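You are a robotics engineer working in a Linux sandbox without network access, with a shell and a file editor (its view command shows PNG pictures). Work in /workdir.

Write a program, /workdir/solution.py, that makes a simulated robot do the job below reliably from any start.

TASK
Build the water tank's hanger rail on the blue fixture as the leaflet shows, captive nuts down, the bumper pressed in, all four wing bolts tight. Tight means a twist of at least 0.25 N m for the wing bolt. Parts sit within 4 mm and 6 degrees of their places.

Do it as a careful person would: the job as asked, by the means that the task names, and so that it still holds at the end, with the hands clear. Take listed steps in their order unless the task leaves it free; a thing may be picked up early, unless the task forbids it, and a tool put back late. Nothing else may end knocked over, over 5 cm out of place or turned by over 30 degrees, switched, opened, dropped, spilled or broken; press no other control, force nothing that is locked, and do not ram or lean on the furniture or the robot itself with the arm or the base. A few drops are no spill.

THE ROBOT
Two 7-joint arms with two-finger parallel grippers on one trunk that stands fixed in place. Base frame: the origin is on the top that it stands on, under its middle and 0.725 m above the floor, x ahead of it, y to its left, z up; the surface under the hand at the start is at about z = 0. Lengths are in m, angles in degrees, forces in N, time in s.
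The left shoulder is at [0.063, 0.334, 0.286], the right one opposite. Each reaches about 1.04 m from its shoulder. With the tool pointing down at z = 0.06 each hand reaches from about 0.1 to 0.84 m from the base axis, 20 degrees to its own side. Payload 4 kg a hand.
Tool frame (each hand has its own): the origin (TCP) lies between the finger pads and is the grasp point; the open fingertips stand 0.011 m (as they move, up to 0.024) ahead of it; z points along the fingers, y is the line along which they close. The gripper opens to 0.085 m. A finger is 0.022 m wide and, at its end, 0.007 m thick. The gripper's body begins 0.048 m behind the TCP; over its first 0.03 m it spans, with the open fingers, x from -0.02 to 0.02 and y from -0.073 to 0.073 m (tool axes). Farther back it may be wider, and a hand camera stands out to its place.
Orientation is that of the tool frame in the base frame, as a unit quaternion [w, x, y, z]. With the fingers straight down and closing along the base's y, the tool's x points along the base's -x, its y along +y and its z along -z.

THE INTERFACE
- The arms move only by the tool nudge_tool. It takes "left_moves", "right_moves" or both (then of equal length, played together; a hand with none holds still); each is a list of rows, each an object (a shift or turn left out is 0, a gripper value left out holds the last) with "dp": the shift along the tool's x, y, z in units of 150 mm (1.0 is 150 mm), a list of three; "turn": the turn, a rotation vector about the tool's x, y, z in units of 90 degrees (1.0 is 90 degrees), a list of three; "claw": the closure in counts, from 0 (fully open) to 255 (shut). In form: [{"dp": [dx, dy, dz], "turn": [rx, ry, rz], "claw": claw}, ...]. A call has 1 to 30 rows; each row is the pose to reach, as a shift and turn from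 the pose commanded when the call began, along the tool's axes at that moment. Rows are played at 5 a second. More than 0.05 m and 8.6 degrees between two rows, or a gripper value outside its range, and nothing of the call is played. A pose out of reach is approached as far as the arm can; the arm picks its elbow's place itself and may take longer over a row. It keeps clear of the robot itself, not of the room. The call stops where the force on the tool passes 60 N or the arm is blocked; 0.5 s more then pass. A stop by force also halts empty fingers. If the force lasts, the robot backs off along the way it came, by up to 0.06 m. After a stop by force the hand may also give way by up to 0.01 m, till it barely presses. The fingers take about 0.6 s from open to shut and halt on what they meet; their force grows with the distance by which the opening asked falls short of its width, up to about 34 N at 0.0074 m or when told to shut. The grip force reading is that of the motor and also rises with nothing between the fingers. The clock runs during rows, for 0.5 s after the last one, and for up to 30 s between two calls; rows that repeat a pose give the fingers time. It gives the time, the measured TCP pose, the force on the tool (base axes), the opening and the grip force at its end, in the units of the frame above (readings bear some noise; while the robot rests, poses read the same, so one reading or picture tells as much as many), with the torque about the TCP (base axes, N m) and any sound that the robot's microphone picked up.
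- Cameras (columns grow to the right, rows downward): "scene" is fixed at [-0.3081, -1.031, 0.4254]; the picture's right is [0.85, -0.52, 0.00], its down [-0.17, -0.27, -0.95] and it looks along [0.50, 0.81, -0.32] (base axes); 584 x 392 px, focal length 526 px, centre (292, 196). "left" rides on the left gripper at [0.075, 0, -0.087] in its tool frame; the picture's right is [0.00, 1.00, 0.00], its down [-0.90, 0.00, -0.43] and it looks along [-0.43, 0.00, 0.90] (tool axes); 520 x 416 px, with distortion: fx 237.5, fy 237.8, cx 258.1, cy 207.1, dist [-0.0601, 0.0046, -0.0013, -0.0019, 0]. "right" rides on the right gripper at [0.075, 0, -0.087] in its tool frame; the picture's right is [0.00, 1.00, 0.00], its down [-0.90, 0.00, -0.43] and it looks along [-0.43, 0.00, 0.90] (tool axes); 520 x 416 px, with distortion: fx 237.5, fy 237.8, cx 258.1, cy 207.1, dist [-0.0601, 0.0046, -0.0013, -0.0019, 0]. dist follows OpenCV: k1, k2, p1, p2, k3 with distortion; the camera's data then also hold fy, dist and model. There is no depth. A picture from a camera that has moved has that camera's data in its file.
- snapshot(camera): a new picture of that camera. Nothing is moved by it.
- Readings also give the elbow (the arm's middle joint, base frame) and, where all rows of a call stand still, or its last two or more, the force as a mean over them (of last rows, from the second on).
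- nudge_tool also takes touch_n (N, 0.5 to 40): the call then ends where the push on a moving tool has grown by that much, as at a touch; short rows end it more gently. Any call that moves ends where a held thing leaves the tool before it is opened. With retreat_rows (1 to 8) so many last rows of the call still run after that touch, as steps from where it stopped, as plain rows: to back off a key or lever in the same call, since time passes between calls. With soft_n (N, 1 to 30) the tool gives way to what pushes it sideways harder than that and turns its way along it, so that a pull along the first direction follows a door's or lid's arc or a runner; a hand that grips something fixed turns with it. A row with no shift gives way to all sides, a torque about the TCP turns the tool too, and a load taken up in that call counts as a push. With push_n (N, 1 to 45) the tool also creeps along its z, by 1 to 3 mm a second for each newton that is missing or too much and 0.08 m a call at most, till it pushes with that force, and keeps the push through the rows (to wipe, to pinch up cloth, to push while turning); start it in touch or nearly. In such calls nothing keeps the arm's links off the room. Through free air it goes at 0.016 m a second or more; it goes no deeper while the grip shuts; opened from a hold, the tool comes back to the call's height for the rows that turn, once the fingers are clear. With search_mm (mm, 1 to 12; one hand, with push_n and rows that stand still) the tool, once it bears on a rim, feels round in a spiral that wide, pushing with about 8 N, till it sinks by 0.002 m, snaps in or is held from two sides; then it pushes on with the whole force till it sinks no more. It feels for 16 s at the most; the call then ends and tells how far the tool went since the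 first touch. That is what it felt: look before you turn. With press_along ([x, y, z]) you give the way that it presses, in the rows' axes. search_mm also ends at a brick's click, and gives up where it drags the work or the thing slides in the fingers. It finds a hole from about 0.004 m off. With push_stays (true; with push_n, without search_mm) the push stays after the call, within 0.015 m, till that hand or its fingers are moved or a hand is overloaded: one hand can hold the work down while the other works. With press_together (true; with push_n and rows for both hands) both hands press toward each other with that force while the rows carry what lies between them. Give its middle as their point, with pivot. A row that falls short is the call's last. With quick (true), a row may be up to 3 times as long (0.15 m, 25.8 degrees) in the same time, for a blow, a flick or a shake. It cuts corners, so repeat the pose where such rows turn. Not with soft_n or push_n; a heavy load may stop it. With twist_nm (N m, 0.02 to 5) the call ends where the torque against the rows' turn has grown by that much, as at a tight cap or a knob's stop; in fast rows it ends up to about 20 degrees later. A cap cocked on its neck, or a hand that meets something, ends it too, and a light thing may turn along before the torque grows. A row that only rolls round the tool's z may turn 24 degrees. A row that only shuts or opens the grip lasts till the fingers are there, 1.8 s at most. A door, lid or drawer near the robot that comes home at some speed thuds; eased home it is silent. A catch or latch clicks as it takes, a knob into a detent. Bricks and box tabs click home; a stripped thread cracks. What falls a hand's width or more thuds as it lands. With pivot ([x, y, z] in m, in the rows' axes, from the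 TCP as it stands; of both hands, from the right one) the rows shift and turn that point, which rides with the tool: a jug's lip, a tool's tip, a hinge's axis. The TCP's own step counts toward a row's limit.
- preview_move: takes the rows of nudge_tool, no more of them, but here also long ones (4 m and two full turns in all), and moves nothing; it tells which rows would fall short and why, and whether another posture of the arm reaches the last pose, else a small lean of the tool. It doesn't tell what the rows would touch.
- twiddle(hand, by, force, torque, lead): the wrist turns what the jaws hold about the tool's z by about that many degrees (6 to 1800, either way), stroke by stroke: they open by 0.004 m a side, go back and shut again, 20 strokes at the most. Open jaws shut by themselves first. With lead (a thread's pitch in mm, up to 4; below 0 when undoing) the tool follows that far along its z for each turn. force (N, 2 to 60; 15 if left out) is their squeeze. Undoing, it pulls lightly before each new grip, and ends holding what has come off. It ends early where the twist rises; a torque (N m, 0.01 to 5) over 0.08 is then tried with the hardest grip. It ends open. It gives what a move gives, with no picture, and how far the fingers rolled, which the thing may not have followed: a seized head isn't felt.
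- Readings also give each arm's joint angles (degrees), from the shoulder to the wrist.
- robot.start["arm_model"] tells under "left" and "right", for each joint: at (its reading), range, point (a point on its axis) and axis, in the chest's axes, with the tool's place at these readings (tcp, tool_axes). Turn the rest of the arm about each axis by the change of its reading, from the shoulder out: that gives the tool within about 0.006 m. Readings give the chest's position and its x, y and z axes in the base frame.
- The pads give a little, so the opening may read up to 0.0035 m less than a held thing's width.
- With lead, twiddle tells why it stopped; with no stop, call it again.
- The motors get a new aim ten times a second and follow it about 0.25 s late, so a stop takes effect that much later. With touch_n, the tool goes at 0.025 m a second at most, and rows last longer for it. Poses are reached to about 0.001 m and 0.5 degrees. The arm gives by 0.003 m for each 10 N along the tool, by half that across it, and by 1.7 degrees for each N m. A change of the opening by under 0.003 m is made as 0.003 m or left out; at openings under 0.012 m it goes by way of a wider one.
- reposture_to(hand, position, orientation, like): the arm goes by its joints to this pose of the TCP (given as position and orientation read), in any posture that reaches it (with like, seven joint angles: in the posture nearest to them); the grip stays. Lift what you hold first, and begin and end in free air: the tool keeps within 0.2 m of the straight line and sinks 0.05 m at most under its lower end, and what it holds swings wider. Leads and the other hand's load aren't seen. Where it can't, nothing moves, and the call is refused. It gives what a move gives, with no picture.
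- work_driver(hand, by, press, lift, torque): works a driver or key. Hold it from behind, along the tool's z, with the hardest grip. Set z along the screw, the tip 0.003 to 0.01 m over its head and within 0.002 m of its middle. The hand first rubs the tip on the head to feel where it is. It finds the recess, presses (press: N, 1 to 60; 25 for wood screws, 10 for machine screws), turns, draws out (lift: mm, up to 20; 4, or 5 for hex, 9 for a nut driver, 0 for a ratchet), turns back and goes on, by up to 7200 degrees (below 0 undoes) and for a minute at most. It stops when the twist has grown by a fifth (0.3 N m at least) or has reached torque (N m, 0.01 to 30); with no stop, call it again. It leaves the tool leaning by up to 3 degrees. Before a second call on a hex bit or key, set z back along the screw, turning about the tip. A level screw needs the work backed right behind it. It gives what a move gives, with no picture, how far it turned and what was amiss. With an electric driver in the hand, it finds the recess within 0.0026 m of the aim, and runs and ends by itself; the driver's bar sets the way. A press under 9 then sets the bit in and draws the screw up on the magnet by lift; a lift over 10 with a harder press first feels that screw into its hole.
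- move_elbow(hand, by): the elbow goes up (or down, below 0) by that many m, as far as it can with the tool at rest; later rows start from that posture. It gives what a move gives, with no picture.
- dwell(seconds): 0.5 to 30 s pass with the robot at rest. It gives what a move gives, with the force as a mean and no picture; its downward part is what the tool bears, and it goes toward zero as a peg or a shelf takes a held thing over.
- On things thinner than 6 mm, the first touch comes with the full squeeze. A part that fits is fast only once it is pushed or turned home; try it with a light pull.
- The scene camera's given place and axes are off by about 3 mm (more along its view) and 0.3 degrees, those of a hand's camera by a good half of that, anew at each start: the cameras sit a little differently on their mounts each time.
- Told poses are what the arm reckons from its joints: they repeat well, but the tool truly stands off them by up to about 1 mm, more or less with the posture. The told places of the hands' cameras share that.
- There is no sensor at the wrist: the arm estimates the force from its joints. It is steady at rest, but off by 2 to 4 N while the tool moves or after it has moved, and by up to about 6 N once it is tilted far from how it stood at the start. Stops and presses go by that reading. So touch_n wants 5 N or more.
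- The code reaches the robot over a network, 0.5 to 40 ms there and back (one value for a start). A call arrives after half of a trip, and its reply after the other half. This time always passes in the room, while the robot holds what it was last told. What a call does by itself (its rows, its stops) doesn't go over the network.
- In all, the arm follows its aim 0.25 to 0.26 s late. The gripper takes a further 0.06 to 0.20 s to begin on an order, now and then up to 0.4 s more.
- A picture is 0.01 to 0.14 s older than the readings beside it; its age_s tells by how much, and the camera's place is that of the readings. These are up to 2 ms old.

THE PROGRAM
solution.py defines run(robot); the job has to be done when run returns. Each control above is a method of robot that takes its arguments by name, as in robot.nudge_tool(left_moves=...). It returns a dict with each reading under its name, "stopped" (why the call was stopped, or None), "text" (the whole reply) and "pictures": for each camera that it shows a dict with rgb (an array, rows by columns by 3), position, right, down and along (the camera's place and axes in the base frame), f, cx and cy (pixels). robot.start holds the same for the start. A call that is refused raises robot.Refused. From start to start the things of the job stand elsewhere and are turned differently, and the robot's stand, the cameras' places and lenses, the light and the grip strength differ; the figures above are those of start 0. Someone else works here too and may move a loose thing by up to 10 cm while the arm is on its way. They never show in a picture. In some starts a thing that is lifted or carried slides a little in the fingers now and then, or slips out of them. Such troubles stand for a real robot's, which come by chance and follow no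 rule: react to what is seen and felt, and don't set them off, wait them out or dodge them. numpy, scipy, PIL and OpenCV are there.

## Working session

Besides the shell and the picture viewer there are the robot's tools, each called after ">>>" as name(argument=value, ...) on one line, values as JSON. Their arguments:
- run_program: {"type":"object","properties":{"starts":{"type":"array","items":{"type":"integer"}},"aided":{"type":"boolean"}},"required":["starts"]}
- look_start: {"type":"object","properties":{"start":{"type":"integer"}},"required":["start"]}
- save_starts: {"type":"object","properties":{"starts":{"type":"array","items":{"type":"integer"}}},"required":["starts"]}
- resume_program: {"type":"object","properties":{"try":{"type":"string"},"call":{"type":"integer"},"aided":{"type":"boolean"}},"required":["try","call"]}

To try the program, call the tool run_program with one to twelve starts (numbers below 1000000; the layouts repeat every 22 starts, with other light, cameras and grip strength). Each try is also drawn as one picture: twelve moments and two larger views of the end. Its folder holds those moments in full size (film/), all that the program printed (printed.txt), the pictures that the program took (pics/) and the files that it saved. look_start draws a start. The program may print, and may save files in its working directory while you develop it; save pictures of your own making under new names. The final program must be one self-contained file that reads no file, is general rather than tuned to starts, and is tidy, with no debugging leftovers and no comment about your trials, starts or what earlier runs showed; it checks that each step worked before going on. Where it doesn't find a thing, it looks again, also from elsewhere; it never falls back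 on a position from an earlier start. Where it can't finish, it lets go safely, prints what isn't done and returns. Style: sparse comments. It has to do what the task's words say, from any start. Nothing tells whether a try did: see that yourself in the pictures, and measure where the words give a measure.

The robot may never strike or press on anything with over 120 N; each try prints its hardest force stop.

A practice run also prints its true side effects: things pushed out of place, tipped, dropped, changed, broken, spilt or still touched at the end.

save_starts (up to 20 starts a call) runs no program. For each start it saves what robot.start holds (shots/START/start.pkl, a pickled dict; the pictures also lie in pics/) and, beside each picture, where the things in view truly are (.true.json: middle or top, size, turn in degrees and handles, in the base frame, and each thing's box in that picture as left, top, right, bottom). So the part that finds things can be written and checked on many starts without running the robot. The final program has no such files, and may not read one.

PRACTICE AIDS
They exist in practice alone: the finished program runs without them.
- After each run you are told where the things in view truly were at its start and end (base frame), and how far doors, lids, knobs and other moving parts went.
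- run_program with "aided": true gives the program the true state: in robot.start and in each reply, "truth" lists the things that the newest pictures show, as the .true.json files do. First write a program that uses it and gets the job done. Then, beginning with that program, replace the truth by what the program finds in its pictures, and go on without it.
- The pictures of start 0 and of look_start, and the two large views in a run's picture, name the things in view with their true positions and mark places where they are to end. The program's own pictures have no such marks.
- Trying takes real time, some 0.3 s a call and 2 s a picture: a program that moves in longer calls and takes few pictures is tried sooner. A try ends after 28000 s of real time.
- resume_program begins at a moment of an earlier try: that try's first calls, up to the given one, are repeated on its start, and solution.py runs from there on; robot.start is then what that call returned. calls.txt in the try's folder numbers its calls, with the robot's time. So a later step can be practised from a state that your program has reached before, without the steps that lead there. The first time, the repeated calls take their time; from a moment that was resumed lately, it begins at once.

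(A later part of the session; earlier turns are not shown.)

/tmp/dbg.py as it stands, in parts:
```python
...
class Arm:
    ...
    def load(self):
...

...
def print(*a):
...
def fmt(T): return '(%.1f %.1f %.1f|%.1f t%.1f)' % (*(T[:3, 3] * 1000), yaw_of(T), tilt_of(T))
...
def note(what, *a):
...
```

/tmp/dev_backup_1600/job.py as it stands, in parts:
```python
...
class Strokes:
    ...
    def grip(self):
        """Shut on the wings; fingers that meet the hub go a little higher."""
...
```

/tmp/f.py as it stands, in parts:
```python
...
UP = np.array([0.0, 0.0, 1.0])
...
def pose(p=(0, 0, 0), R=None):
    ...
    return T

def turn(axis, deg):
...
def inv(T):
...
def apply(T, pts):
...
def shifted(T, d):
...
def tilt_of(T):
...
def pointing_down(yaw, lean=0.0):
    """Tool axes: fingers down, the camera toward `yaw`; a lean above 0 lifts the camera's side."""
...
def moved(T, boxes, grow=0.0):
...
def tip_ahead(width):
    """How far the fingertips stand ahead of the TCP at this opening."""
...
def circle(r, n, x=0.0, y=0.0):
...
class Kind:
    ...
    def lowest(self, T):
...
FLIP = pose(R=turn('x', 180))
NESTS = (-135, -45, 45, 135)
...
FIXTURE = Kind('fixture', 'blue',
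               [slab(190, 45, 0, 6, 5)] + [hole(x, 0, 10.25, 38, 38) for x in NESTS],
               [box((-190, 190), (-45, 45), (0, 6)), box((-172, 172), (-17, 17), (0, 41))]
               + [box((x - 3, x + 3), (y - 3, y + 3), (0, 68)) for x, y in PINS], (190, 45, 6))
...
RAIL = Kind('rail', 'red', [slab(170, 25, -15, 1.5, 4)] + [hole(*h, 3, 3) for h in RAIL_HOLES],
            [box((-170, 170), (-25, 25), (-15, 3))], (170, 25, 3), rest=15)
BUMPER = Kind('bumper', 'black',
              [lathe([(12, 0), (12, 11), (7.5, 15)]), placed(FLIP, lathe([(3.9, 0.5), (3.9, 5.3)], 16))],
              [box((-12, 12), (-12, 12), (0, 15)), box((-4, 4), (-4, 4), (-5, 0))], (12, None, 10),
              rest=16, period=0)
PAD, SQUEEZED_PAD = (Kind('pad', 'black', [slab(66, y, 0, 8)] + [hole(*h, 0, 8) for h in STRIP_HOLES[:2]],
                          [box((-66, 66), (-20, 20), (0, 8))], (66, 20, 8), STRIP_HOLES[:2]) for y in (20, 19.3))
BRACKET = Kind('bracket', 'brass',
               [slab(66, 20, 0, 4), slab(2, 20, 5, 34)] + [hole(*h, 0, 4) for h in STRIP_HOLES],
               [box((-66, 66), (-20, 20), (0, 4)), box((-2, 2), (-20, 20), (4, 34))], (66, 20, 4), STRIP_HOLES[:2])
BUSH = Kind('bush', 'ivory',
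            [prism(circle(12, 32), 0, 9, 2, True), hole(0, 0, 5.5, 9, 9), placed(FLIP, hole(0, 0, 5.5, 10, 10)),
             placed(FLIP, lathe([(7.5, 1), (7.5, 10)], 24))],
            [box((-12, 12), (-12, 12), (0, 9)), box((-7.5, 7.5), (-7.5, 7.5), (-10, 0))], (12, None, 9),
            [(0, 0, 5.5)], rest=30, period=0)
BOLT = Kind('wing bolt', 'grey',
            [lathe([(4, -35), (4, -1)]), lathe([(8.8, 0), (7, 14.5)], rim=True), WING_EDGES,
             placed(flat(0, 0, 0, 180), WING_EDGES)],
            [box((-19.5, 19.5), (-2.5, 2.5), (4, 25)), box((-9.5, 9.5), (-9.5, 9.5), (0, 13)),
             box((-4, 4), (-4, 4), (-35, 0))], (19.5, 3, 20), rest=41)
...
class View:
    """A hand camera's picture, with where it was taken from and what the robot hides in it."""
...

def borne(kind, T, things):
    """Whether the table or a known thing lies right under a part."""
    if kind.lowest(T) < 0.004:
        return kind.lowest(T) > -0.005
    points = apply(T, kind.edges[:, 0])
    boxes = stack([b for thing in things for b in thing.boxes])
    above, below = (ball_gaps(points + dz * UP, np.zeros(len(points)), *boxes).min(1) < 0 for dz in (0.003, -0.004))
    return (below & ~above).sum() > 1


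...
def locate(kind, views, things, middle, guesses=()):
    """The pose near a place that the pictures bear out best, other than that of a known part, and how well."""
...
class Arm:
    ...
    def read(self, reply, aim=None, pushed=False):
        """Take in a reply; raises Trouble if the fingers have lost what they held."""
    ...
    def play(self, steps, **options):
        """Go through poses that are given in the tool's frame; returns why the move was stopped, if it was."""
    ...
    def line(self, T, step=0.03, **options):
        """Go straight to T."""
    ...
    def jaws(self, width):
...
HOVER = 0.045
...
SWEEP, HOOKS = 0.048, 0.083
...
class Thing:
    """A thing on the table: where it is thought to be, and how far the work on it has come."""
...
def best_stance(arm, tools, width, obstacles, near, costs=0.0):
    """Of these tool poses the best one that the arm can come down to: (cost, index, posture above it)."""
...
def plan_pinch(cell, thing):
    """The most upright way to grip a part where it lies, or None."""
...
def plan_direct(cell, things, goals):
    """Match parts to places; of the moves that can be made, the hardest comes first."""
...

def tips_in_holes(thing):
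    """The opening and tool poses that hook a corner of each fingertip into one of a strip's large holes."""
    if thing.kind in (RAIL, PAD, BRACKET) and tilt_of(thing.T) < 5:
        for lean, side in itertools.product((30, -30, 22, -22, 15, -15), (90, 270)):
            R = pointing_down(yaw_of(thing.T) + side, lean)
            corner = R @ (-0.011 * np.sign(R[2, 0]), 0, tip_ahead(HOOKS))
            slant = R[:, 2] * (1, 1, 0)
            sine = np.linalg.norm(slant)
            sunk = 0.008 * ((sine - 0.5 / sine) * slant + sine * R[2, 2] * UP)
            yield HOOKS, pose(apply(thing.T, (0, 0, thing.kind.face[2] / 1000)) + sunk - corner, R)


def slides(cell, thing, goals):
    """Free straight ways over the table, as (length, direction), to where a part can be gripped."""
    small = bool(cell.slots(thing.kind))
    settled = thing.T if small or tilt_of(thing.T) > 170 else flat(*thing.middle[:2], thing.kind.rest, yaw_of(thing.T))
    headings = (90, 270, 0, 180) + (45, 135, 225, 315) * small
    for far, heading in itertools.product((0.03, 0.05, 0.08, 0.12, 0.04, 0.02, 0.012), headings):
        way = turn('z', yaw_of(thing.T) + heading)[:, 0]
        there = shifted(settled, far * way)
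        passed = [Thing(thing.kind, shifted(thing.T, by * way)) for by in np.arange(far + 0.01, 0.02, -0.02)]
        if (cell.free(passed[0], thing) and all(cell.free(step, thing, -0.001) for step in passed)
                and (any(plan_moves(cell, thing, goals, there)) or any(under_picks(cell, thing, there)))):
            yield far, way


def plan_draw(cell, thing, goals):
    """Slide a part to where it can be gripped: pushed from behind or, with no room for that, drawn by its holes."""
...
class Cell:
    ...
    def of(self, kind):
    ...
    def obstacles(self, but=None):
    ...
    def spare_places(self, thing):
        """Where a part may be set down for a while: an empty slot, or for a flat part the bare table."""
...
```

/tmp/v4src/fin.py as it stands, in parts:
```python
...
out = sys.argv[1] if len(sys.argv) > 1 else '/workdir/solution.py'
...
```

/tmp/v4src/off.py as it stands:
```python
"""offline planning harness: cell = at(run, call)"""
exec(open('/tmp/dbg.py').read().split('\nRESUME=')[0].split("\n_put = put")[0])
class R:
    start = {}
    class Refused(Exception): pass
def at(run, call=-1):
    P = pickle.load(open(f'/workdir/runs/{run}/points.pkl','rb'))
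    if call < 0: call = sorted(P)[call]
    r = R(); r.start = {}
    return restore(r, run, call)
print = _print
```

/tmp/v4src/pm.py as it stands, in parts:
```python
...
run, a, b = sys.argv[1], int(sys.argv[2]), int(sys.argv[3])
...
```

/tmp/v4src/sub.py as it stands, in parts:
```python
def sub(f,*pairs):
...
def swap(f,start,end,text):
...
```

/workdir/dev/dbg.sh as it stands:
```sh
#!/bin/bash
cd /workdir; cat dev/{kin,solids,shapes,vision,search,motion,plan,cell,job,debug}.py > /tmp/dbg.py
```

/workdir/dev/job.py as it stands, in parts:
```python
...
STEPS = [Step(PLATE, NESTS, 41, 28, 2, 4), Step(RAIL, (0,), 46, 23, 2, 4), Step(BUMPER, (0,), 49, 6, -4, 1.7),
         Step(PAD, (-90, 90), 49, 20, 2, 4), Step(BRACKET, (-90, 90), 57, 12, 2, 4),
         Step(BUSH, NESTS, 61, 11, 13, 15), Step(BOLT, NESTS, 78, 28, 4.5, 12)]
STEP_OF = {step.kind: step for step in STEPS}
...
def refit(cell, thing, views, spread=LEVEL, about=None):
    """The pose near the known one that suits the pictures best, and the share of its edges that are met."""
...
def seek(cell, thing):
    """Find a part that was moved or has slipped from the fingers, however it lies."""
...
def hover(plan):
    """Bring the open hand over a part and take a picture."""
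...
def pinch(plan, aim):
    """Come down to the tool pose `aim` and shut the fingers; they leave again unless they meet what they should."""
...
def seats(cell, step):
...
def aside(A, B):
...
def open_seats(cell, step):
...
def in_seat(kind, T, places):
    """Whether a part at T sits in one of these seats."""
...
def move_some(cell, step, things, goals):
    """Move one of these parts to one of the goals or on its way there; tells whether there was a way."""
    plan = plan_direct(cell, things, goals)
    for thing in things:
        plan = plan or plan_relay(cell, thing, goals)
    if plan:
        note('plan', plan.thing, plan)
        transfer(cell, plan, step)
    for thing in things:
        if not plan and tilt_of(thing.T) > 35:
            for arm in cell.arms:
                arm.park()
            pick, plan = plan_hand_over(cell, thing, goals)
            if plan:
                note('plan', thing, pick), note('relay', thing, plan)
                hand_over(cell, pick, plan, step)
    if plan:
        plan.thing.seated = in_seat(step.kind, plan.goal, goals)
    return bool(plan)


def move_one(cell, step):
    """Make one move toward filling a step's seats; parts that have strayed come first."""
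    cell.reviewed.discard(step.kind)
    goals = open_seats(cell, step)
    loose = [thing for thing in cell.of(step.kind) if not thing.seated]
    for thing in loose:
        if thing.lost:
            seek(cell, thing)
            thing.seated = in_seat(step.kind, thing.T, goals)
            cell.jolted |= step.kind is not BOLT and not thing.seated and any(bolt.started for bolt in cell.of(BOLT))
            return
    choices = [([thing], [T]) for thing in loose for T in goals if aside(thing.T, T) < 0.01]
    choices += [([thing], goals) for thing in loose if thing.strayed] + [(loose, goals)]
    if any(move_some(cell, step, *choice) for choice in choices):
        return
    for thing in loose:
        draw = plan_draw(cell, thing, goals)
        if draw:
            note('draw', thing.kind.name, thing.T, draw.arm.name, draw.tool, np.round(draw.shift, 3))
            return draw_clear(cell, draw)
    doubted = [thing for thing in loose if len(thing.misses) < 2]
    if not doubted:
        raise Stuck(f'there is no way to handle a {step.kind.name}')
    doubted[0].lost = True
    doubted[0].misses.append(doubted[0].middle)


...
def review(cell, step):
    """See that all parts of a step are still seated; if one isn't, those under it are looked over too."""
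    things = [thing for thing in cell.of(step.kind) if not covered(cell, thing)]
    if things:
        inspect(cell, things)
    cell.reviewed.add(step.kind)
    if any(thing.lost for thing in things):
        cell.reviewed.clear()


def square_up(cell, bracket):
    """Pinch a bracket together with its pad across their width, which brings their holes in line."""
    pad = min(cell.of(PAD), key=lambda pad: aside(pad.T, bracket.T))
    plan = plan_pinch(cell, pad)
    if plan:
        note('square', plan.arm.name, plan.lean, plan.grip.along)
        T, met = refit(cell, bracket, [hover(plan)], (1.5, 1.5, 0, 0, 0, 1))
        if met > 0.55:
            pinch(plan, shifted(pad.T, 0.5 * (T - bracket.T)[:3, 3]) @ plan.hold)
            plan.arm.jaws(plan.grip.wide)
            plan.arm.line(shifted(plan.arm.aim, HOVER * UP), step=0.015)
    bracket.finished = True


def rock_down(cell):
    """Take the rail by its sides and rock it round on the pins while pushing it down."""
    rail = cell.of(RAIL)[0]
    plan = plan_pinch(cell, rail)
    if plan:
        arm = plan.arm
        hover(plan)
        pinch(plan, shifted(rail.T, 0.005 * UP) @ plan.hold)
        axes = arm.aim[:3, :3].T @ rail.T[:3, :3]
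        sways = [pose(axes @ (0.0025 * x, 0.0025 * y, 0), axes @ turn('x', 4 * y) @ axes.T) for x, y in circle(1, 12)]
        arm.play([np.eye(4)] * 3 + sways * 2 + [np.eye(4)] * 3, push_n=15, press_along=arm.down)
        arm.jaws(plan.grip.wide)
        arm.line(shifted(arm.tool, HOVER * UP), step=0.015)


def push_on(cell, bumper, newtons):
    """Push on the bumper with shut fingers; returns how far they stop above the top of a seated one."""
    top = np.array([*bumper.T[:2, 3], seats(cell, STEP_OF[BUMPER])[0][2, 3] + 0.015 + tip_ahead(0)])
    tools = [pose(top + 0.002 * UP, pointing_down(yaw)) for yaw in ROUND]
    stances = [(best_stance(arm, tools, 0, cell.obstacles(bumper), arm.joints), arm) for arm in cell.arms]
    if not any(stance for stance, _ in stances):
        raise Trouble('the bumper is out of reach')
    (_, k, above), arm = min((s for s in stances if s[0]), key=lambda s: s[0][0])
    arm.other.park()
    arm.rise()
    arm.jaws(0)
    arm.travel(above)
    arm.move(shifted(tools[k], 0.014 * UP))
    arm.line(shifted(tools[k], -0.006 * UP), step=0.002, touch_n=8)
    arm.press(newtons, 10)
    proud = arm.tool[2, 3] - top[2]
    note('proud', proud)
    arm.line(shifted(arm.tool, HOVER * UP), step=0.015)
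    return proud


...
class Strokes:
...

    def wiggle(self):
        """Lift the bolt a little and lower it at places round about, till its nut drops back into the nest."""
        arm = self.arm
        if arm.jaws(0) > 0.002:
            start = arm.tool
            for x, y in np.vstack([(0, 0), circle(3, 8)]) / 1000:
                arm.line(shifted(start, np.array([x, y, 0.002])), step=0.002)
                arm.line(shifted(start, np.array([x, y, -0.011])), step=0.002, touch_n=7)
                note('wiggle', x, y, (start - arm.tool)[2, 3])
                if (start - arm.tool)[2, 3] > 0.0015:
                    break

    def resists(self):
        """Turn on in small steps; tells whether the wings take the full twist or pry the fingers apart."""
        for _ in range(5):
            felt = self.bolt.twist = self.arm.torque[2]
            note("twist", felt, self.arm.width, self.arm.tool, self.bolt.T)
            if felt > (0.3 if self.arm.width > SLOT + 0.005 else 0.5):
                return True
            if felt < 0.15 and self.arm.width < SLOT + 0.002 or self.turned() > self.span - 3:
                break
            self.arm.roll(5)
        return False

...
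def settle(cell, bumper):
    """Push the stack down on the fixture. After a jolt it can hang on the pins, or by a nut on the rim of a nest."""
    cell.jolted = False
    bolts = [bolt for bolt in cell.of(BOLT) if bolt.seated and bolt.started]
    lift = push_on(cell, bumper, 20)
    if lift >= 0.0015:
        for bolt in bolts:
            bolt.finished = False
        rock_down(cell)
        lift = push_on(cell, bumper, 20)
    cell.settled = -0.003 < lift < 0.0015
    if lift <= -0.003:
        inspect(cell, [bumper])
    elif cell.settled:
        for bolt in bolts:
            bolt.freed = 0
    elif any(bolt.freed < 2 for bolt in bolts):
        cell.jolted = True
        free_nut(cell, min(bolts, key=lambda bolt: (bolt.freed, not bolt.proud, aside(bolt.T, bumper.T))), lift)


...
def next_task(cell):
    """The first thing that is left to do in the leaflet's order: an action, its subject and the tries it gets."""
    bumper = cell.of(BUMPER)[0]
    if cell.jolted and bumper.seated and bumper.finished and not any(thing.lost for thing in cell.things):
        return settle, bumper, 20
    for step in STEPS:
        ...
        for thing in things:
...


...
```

```bash
cd /workdir; sed -n '/c1179 /,/c1221 /p' runs/073_start221/out.txt | grep -v wiggle | cut -c1-125; python3 - <<'E'
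import pickle, numpy as np
T = pickle.load(open('runs/073_start221/truths.pkl','rb'))
for c,t in T:
    if c in (1176,1182,1186,1190,1194,1198,1201,1219,1226,1255,1473,1687,1820,2070):
        print(c, ' '.join('%s%s/%d'%(x['name'].split()[-1][:4], np.round(np.array(x['centre'])*1000).astype(int).tolist(), x['yaw']) for x in sorted(t,key=lambda x:x['name']) if abs(x['centre'][0]-0.21)<0.02 and (0.16<x['centre'][1]<0.22 or 'plate' in x['name'])))
print([ (x['name'],x['size']) for x in T[-1][1] if 'plate' in x['name'] or 'rail' in x['name']])
E
ls runs/073_start221/film | head -20
```

```text
  c1179 t2549 nudge r {'touch_n': 10} p[209.8, 169.1, 116.6] f[2.0, 1.0, -0.0] m[-0.2, 0.37, -0.02] w19.9 g0  
  c1180 t2550 nudge r  p[210.3, 170.3, 116.3] f[3.0, 3.0, -0.0] m[-0.13, 0.42, -0.08] w4.4 g39  
  c1181 t2551 nudge r  p[210.2, 171.1, 116.6] f[1.0, 3.0, -0.0] m[0.03, 0.18, -0.22] w4.7 g39  
  c1182 t2553 nudge r  p[210.2, 171.0, 116.5] f[2.0, -2.0, -0.0] m[0.18, 0.28, -0.15] w48.5 g0  
  c1183 t2556 nudge r  p[209.8, 169.8, 116.3] f[2.0, 0.0, -2.0] m[-0.12, 0.34, -0.14] w48.5 g0  
  c1184 t2557 nudge r  p[209.2, 168.9, 117.3] f[1.0, -1.0, -2.0] m[0.07, 0.24, -0.19] w48.5 g0  
  c1185 t2558 nudge r  p[208.8, 170.5, 117.3] f[2.0, 2.0, -1.0] m[0.18, 0.25, -0.22] w4.4 g40  
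  c1186 t2562 nudge r  p[207.1, 170.7, 118.3] f[-2.0, 2.0, -0.0] m[-0.11, 0.7, -0.2] w4.4 g39  
  c1187 t2563 nudge r  p[207.0, 170.5, 118.2] f[0.0, 0.0, -1.0] m[0.01, 0.22, -0.18] w48.1 g0  
  c1188 t2567 nudge r  p[209.2, 168.8, 116.8] f[0.0, 0.0, -0.0] m[-0.01, 0.2, -0.14] w48.1 g0  
  c1189 t2568 nudge r  p[209.9, 169.5, 116.9] f[1.0, -0.0, 0.0] m[-0.04, 0.21, -0.07] w48.1 g0  
  c1190 t2569 nudge r  p[210.2, 171.0, 116.9] f[2.0, 4.0, -0.0] m[-0.14, 0.26, -0.17] w4.4 g39  
  c1191 t2572 nudge r  p[206.5, 170.8, 117.5] f[-2.0, 2.0, -1.0] m[-0.2, 0.84, -0.27] w4.4 g40  
  c1192 t2574 nudge r  p[206.6, 170.8, 117.4] f[1.0, 0.0, -0.0] m[-0.09, 0.22, -0.1] w48.1 g0  
  c1193 t2578 nudge r  p[209.8, 169.4, 116.9] f[0.0, 1.0, -2.0] m[-0.32, 0.17, -0.11] w48.1 g0  
  c1194 t2578 nudge r  p[209.7, 169.5, 117.1] f[0.0, 1.0, -2.0] m[-0.32, 0.17, -0.11] w48.1 g0  
  c1195 t2580 nudge r  p[209.8, 170.9, 117.4] f[3.0, 4.0, -1.0] m[-0.38, 0.4, -0.15] w4.4 g40  
  c1196 t2583 nudge r  p[206.9, 170.8, 118.0] f[-2.0, 1.0, -0.0] m[-0.14, 0.53, -0.19] w4.4 g39  
  c1197 t2584 nudge r  p[210.3, 169.2, 117.5] f[2.0, 0.0, -2.0] m[-0.23, 0.26, -0.13] w48.5 g0  
  c1198 t2588 nudge r  p[210.2, 169.6, 117.1] f[1.0, 0.0, -2.0] m[-0.12, 0.27, -0.19] w48.5 g0  
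  c1199 t2588 nudge r  p[209.3, 168.9, 117.5] f[1.0, 0.0, -0.0] m[-0.15, 0.19, -0.04] w48.5 g0  
  c1200 t2589 nudge r  p[210.0, 169.6, 116.4] f[-1.0, 0.0, 1.0] m[-0.17, -0.11, -0.04] w48.5 g0  
  c1201 t2590 nudge r  p[210.7, 171.2, 118.2] f[1.0, 4.0, 4.0] m[-0.39, 0.03, -0.28] w4.4 g39  
  c1202 t2592 nudge r  p[210.7, 171.3, 118.3] f[1.0, 3.0, -2.0] m[-0.42, -0.03, -0.28] w4.4 g39  
  c1203 t2593 nudge r {'touch_n': 7} p[210.7, 171.4, 118.2] f[1.0, 2.0, 1.0] m[-0.42, 0.11, -0.24] w4.4 g40 STOP stopped in r
  c1204 t2594 nudge r  p[210.9, 171.3, 118.2] f[-3.0, 2.0, -2.0] m[-0.47, 0.21, -0.26] w4.4 g40  
  c1205 t2596 nudge r {'touch_n': 7} p[211.1, 171.2, 118.1] f[0.0, 2.0, 2.0] m[-0.36, 0.23, -0.24] w4.4 g40 STOP stopped in r
  c1206 t2597 nudge r  p[211.2, 171.3, 118.0] f[-2.0, -2.0, -1.0] m[-0.44, 0.36, -0.23] w4.4 g40  
  c1207 t2598 nudge r {'touch_n': 7} p[211.2, 171.3, 118.0] f[0.0, 2.0, 1.0] m[-0.33, 0.22, -0.22] w4.4 g39 STOP stopped in r
  c1208 t2599 nudge r  p[210.7, 171.3, 118.1] f[1.0, -4.0, -1.0] m[-0.43, 0.43, -0.22] w4.4 g40  
  c1209 t2600 nudge r {'touch_n': 7} p[210.8, 171.4, 118.1] f[1.0, 1.0, 1.0] m[-0.27, 0.24, -0.18] w4.4 g40 STOP stopped in r
  c1210 t2601 nudge r  p[210.3, 171.4, 118.2] f[4.0, -2.0, -3.0] m[-0.46, 0.13, -0.1] w4.4 g40  
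  c1211 t2603 nudge r {'touch_n': 7} p[210.5, 171.5, 118.1] f[2.0, 1.0, -1.0] m[-0.34, 0.26, -0.12] w4.4 g40 STOP stopped in 
  c1212 t2604 nudge r  p[209.4, 171.3, 118.4] f[5.0, 4.0, -6.0] m[-0.19, 0.0, -0.18] w4.4 g40  
  c1213 t2605 nudge r {'touch_n': 7} p[209.5, 171.4, 118.3] f[3.0, 2.0, -2.0] m[-0.28, -0.04, -0.08] w4.4 g40 STOP stopped in
  c1214 t2606 nudge r  p[209.4, 171.0, 118.4] f[6.0, 6.0, -8.0] m[0.01, -0.24, -0.14] w4.4 g40  
  c1215 t2608 nudge r {'touch_n': 7} p[209.6, 171.3, 118.3] f[2.0, 1.0, -3.0] m[-0.09, 0.11, -0.09] w4.4 g40 STOP stopped in 
  c1216 t2609 nudge r  p[209.6, 170.1, 118.2] f[1.0, 7.0, -8.0] m[-0.07, 0.1, -0.11] w4.4 g40  
  c1217 t2610 nudge r {'touch_n': 7} p[210.4, 170.2, 118.4] f[1.0, 5.0, -2.0] m[-0.17, 0.22, -0.12] w4.4 g39 STOP stopped in 
  c1218 t2611 nudge r  p[210.3, 169.8, 118.1] f[-1.0, 9.0, -8.0] m[-0.1, 0.37, -0.09] w4.4 g40  
  c1219 t2613 nudge r {'touch_n': 7} p[210.6, 170.9, 118.1] f[1.0, 5.0, -3.0] m[-0.44, 0.07, -0.17] w4.4 g40 STOP stopped in 
  c1220 t2614 nudge r  p[210.3, 169.4, 118.2] f[1.0, 2.0, -2.0] m[-0.46, 0.1, -0.17] w19.9 g0  
  c1221 t2615 nudge r  p[210.5, 169.6, 142.2] f[0.0, -0.0, -1.0] m[-0.08, 0.0, -0.05] w19.9 g0  
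1176 rail[210, 215, 47]/-90 bush[209, 171, 69]/-134 bump[210, 215, 61]/-34 plat[210, 259, 40]/90 plat[211, 80, 49]/87 bolt[208, 170, 72]/162
1182 rail[210, 215, 47]/-90 bush[209, 170, 69]/-134 bump[210, 215, 61]/-34 plat[210, 258, 40]/90 plat[211, 80, 49]/87 bolt[208, 170, 72]/-172
1186 rail[210, 215, 47]/-90 bush[208, 170, 69]/-135 bump[209, 215, 61]/-34 plat[210, 258, 40]/90 plat[210, 79, 49]/87 bolt[208, 170, 73]/9
1190 rail[210, 215, 47]/-90 bush[209, 170, 69]/-135 bump[210, 215, 61]/-34 plat[210, 258, 40]/90 plat[210, 79, 49]/87 bolt[209, 170, 73]/9
1194 rail[210, 215, 47]/-90 bush[209, 171, 69]/-134 bump[210, 215, 61]/-34 plat[210, 259, 40]/90 plat[211, 80, 49]/87 bolt[208, 170, 74]/-171
1198 rail[210, 215, 47]/-90 bush[209, 170, 69]/-134 bump[210, 215, 61]/-34 plat[210, 259, 40]/90 plat[211, 80, 49]/87 bolt[209, 170, 75]/9
1201 rail[210, 215, 47]/-90 bush[209, 170, 69]/-134 bump[210, 215, 61]/-34 plat[210, 259, 40]/90 plat[210, 80, 49]/87 bolt[209, 170, 75]/9
1219 rail[209, 215, 47]/-90 bush[209, 170, 69]/-134 bump[210, 215, 61]/-34 plat[210, 259, 40]/90 plat[210, 80, 49]/87 bolt[209, 170, 74]/9
1226 rail[209, 215, 47]/-90 bush[209, 170, 69]/-134 bump[210, 215, 60]/-34 plat[210, 259, 40]/90 plat[210, 80, 49]/87 bolt[209, 170, 74]/9
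1255 rail[210, 215, 47]/-90 bush[209, 170, 69]/-134 bump[210, 215, 61]/-34 plat[210, 259, 40]/90 plat[211, 80, 49]/87 bolt[209, 170, 75]/9
1473 rail[210, 215, 46]/-90 bush[210, 171, 69]/-135 bump[211, 216, 60]/-34 plat[210, 259, 40]/91 plat[210, 80, 46]/89 bolt[210, 171, 74]/9
1687 rail[210, 215, 46]/-90 bush[210, 171, 68]/-134 bump[211, 216, 60]/-35 plat[210, 259, 42]/86 plat[209, 79, 45]/89 bolt[210, 171, 74]/11
1820 rail[210, 215, 46]/-90 bush[210, 171, 68]/-134 bump[210, 216, 60]/-35 plat[210, 259, 42]/86 plat[208, 80, 46]/88 bolt[209, 171, 72]/150
2070 rail[210, 215, 46]/-90 bush[210, 171, 68]/-134 bump[211, 216, 60]/-37 plat[210, 259, 42]/86 plat[209, 81, 46]/89 bolt[210, 171, 72]/150
[('welded anchor plate', [0.058, 0.04, 0.018]), ('welded anchor plate', [0.058, 0.04, 0.018]), ('channel rail', [0.34, 0.05, 0.018])]
00_0s.png
01_108s.png
02_221s.png
03_363s.png
04_623s.png
05_984s.png
06_1351s.png
07_1756s.png
08_2162s.png
09_2656s.png
10_3269s.png
11_3965s.png
```

View /workdir/runs/073_start221/film.png

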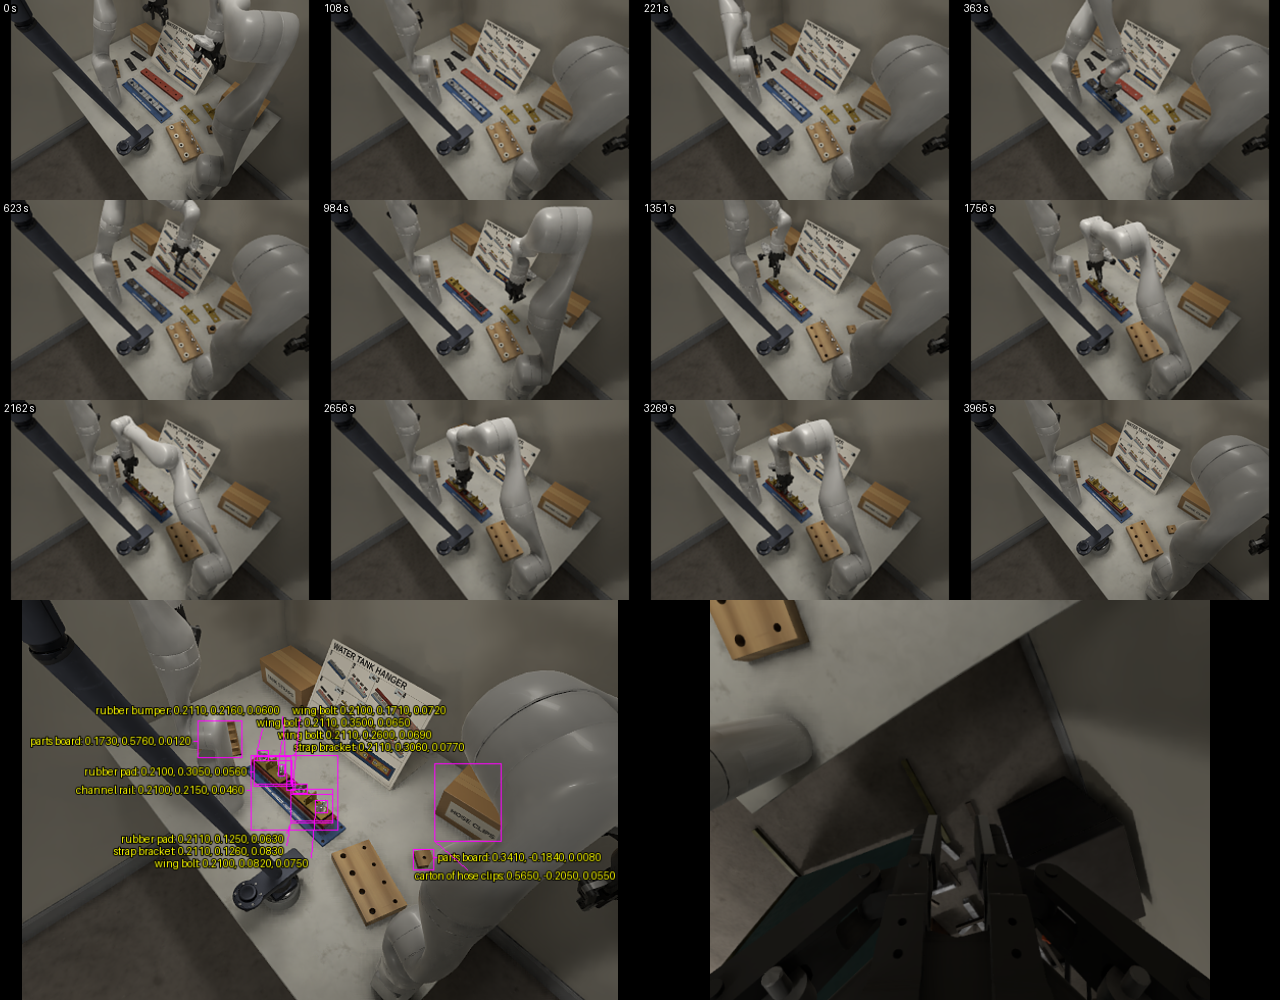

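```bash
cd /workdir; python3 - <<'E'
exec(open('/workdir/dev/sub.py').read())
swap('job.py', '    def wiggle(self):', '    def resists(self):', '''    def wiggle(self):
        """Work the slack bolt round in circles, which drags its nut off the rim and into the nest."""
        if self.arm.jaws(0) > 0.002:
            for radius in (0.004, 0.007):
                self.arm.play([pose((x, y, 0)) for x, y in circle(radius, 12)] * 2 + [np.eye(4)] * 2)

''')
swap('job.py', 'def square_up(cell, bracket):', 'def push_on(', '''def square_up(cell, bracket):
    """Pinch a bracket together with its pad across their width, which brings their holes in line."""
    bracket.finished = True
    pad = min(cell.of(PAD), key=lambda pad: aside(pad.T, bracket.T))
    plan = plan_pinch(cell, pad)
    if plan:
        note('square', plan.arm.name, plan.lean, plan.grip.along)
        T, met = refit(cell, bracket, [hover(plan)], (1.5, 1.5, 0, 0, 0, 1))
        if met > 0.55:
            pinch(plan, shifted(pad.T, 0.5 * (T - bracket.T)[:3, 3]) @ plan.hold)
            plan.arm.jaws(plan.grip.wide)
            plan.arm.line(shifted(plan.arm.aim, HOVER * UP), step=0.015)


def rock_down(cell, rise):
    """Take the rail by its sides, lift it off the plates by `rise`, and rock it round on the pins while pushing."""
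    rail = cell.of(RAIL)[0]
    plan = plan_pinch(cell, rail)
    if plan:
        arm = plan.arm
        hover(plan)
        pinch(plan, shifted(rail.T, 0.005 * UP) @ plan.hold)
        start = arm.aim
        for height in (rise, rise, 0) if rise else ():
            arm.line(shifted(start, height * UP), step=0.003)
        axes = arm.aim[:3, :3].T @ rail.T[:3, :3]
        sways = [pose(axes @ (0.0025 * x, 0.0025 * y, 0), axes @ turn('x', 4 * y) @ axes.T) for x, y in circle(1, 12)]
        arm.play([np.eye(4)] * 3 + sways * 2 + [np.eye(4)] * 3, push_n=15, press_along=arm.down)
        arm.jaws(plan.grip.wide)
        arm.line(shifted(arm.tool, HOVER * UP), step=0.015)


''')
sub('job.py',
('''    if lift >= 0.0015:
        for bolt in bolts:
            bolt.finished = False
        rock_down(cell)
        lift = push_on(cell, bumper, 20)
''', '''    for rise in (0,) if len(bolts) == len(NESTS) else (0.007, 0.01, 0.012):
        if lift >= 0.0015:
            for bolt in bolts:
                bolt.finished = False
            cell.reviewed.clear()
            rock_down(cell, rise)
            lift = push_on(cell, bumper, 20)
'''),
("plan.thing.seated = in_seat(step.kind, plan.goal, goals)", "plan.thing.seated = in_seat(step.kind, plan.goal, seats(cell, step))"),
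('''    for thing in loose:
        if thing.lost:
            seek(cell, thing)
            thing.seated = in_seat(step.kind, thing.T, goals)
            cell.jolted |= step.kind is not BOLT and not thing.seated and any(bolt.started for bolt in cell.of(BOLT))
            return
''', ''),
('''def move_one(cell, step):
''', '''def find_again(cell, thing):
    cell.reviewed.discard(thing.kind)
    seek(cell, thing)
    thing.seated = in_seat(thing.kind, thing.T, open_seats(cell, STEP_OF[thing.kind]))
    cell.jolted |= thing.kind is not BOLT and not thing.seated and any(bolt.started for bolt in cell.of(BOLT))


def in_the_way(cell, thing):
    """Whether a loose part on the stack hides a pad, or lies on a pad or bracket that has to be moved."""
    loose = [t for t in cell.things if t.kind in STEP_OF and not t.seated and over_stack(cell.fixture, t.middle)]
    strips = [t for t in loose if t.kind in (PAD, BRACKET) and aside(t.T, thing.T) < 0.08]
    return thing in loose and thing.kind in (BRACKET, BUSH, BOLT) and bool(strips)


def set_aside(cell, thing):
    cell.reviewed.clear()
    if not move_some(cell, STEP_OF[thing.kind], [thing], cell.spare_places(thing)):
        thing.lost = True


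def move_one(cell, step):
'''),
('''    if any(thing.lost for thing in things):
        cell.reviewed.clear()
''', '''    if any(thing.lost for thing in things):
        cell.reviewed.clear()
        cell.jolted |= step.kind in (PAD, BRACKET)
'''),
('''    bumper = cell.of(BUMPER)[0]
    if cell.jolted and bumper.seated and bumper.finished and not any(thing.lost for thing in cell.things):
''', '''    from_the_top = [thing for step in reversed(STEPS) for thing in cell.of(step.kind)]
    for thing in from_the_top:
        if thing.lost:
            return find_again, thing, 14
    for thing in from_the_top:
        if in_the_way(cell, thing):
            return set_aside, thing, 6
    bumper = cell.of(BUMPER)[0]
    if cell.jolted and bumper.seated and bumper.finished:
'''),
)
sub('search.py',
('''def borne(kind, T, things):
    """Whether the table or a known thing lies right under a part."""
    if kind.lowest(T) < 0.004:
        return kind.lowest(T) > -0.005
''', '''def over_stack(fixture, point):
    x, y, z = apply(inv(fixture.T), point)
    return abs(x) < 0.18 and abs(y) < 0.035 and 0.047 < z < 0.1


def borne(kind, T, things):
    """Whether the table or a known thing lies right under a part; on the stack, it may rest on one that has moved."""
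    if kind.lowest(T) < 0.004:
        return kind.lowest(T) > -0.005
    fixture = next(thing for thing in things if thing.kind is FIXTURE)
    if kind in (PAD, BRACKET, BUSH) and over_stack(fixture, apply(T, kind.middle)):
        return True
'''))
swap('plan.py', 'def tips_in_holes(thing):', 'def slides(', '''def tips_in_holes(thing):
    """The opening and tool poses that hook a corner of each fingertip into one of a strip's large holes."""
    top = thing.T @ (FLIP if thing.kind is PAD and thing.T[2, 2] < 0 else pose((0, 0, thing.kind.face[2] / 1000)))
    if thing.kind in (RAIL, PAD, BRACKET) and tilt_of(top) < 50 and abs(top[2, 0]) < 0.09:
        for lean, side in itertools.product((30, -30, 22, -22, 15, -15), (90, 270)):
            R = pointing_down(side, lean)
            corner = R @ (-0.011 * np.sign(R[2, 0]), 0, tip_ahead(HOOKS))
            slant = R[:, 2] * (1, 1, 0)
            sine = np.linalg.norm(slant)
            sunk = 0.008 * ((sine - 0.5 / sine) * slant + sine * R[2, 2] * UP)
            yield HOOKS, top @ pose(sunk - corner, R)


''')
E
python3 dev/fin.py /tmp/f.py; dev/dbg.sh
cat > dev/t225.py <<'E'
exec(open('/workdir/dev/off.py').read())
import time; t0=time.time()
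cell = at('072_start225', -1); pad = [p for p in cell.of(PAD) if not p.seated][0]; pad.lost=False
goals = open_seats(cell, STEP_OF[PAD]); print(fmt(pad.T), np.round(pad.T[:3,:3],2).tolist(), PAD.lowest(pad.T), fmt(cell.fixture.T))
print([(f, np.round(w,2).tolist()) for f,w in itertools.islice(slides(cell,pad,goals),3)], time.time()-t0)
d = plan_draw(cell, pad, goals); print(d and (d.arm.name, d.width, fmt(d.tool), d.shift), time.time()-t0)
for w,T in tips_in_holes(pad):
    print(fmt(T), [bool(best_stance(a,[T],w,cell.obstacles(pad),a.joints)) for a in cell.arms])
E
cat > dev/tloc.py <<'E'
exec(open('/workdir/dev/off.py').read())
import time
class FakeArm:
    def __init__(s,name): s.name=name; s.white=None; s.mount=np.eye(4); s.load=[]
def views(run, idx):
    L=pickle.load(open(f'/workdir/runs/{run}/log.pkl','rb')); out=[]
    for i in idx:
        l=L[i]; a=FakeArm(l['cam']); a.tool=l['tool']; a.width=l['width']; a.white=l['white']; a.mount=l['mount']; out.append(View(l['picture'],a))
    return out
for run, call, kind, idx in (('072_start231', 855, BRACKET, (157,158,159)), ('072_start227', 502, BRACKET, (94,95,96)), ('072_start227', 522, PAD, (100,101,102))):
    t0=time.time(); cell=at(run,call); thing=[t for t in cell.of(kind) if t.lost][0]; known=[t for t in cell.things if not t.lost]
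    if kind is PAD: known.append(Thing(BRACKET, TB))
    T,met=locate(kind, views(run,idx), known, thing.middle, [thing.T]); TB=T
    print(run, kind.name, fmt(T), np.round(apply(T,kind.middle)*1000), met, time.time()-t0)
    if kind is BRACKET:
        thing.T, thing.lost = T, False
        p = plan_direct(cell,[thing],cell.spare_places(thing)); print(in_the_way(cell,thing), p and (p.arm.name,p.lean,fmt(p.goal)), time.time()-t0)
E
(timeout 100 python3 dev/t225.py > /tmp/o1 2>&1 &) ; timeout 100 python3 dev/tloc.py 2>&1 | tail; cat /tmp/o1; python3 dev/pm.py 072_start225 0 2000 >/dev/null; ls runs/072_start225/pics | tail -4
```

```text
undefined set()
2340 lines
072_start231 bracket (213.8 -96.6 68.2|89.0 t12.0) [217. -94.  85.] 0.9368032018343607 5.594195127487183
True ('left', 0, '(350.0 -35.2 0.0|90.0 t0.0)') 5.815754652023315
072_start227 bracket (214.4 138.9 72.5|85.2 t15.2) [210. 141.  89.] 0.89987180630366 6.078808784484863
True ('right', 0, '(310.0 214.4 0.0|90.0 t0.0)') 6.470629930496216
* [c522 p-1] light 1.1435089 1.4490546
072_start227 pad (204.3 128.4 50.9|83.8 t119.2) [201. 129.  49.] 0.5614590717672571 4.606954336166382
(257.3 -53.2 17.5|94.7 t156.0) [[-0.08, 0.91, -0.41], [1.0, 0.09, 0.0], [0.04, -0.41, -0.91]] -0.00037664113760697837 (210.0 -184.8 0.0|89.9 t0.0)
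[(0.05, [1.0, 0.08, 0.0]), (0.08, [1.0, 0.08, 0.0])] 1.705402135848999
('left', 0.083, '(263.8 -53.0 28.1|4.5 t173.6)', array([0.05481514, 0.0045056 , 0.        ])) 3.616725444793701
(260.8 -53.3 29.4|-172.3 t126.0) [False, False]
(263.8 -53.0 28.1|4.5 t173.6) [True, True]
(263.8 -53.0 28.1|-175.5 t173.6) [True, True]
(260.8 -53.3 29.4|7.7 t126.0) [False, False]
(259.7 -53.5 29.9|-173.1 t134.0) [False, False]
(264.9 -52.9 27.6|4.8 t177.1) [True, True]
(264.9 -52.9 27.6|-175.2 t177.1) [True, True]
(259.7 -53.5 29.9|6.9 t134.0) [False, False]
(258.6 -53.6 30.4|-173.5 t141.0) [True, True]
(266.0 -52.8 27.0|5.0 t170.8) [True, True]
(266.0 -52.8 27.0|-175.0 t170.8) [True, True]
(258.6 -53.6 30.4|6.5 t141.0) [True, True]
334_right.json
334_right.png
337_right.json
337_right.png
```

```bash
cd /workdir && sh dev/dbg.sh 2>&1 | tail -3; timeout 200 python3 dev/mock.py 2>&1 | tail -30; python3 dev/fin.py; wc -l solution.py; python3 -c "import ast;ast.parse(open('/workdir/solution.py').read())"
```

```text
* [c1064 p-1] proud 0.0070
* [c1064 p0] proud 0.0060
* [c1064 p2] wings (209.5 259.4 75.0|84.4 t0.0) 0.8000 6
* checkpoint 1064
* [c1064 p2] proud 0.0050
* [c1064 p3] proud 0.0050
* [c1064 p5] wings (209.7 169.3 74.0|157.2 t0.0) 0.8000 6
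* checkpoint 1064
* [c1064 p5] proud 0.0040
* [c1064 p6] proud -0.0000
* checkpoint 1064
* checkpoint 1064
* checkpoint 1064
* checkpoint 1064
* checkpoint 1064
* [c1064 p8] wings (209.5 259.4 72.0|84.4 t0.0) 0.8000 6
* [c1064 p8] twist 0.6000 0.0140 (209.5 259.4 113.7|-97.0 t180.0) (209.5 259.4 71.3|-70.0 t0.0)
* checkpoint 1064
* [c1064 p10] wings (209.7 169.3 71.8|157.2 t0.0) 0.8000 6
* [c1064 p10] twist 0.6000 0.0140 (209.7 169.3 113.6|-18.0 t180.0) (209.7 169.3 71.2|9.0 t0.0)
* checkpoint 1064
* [c1064 p12] wings (209.4 349.3 69.0|96.9 t0.0) 0.8000 6
* [c1064 p12] twist 0.6000 0.0140 (209.4 349.3 110.8|-81.0 t180.0) (209.4 349.3 68.4|-54.0 t0.0)
* checkpoint 1064
* [c1064 p14] wings (209.6 80.3 69.0|27.2 t0.0) 0.8000 6
* [c1064 p14] twist 0.6000 0.0140 (209.6 80.3 110.8|-27.0 t180.0) (209.6 80.3 68.9|0.0 t0.0)
* checkpoint 1064
* [c1064 p14] proud -0.0000

[] 184 [(np.float64(0.07122569184061656), 0), (np.float64(0.06837124699354104), 0), (np.float64(0.06888649093404405), 0), (np.float64(0.07133129512468563), 0)]
undefined set()
2340 lines
2340 solution.py
```

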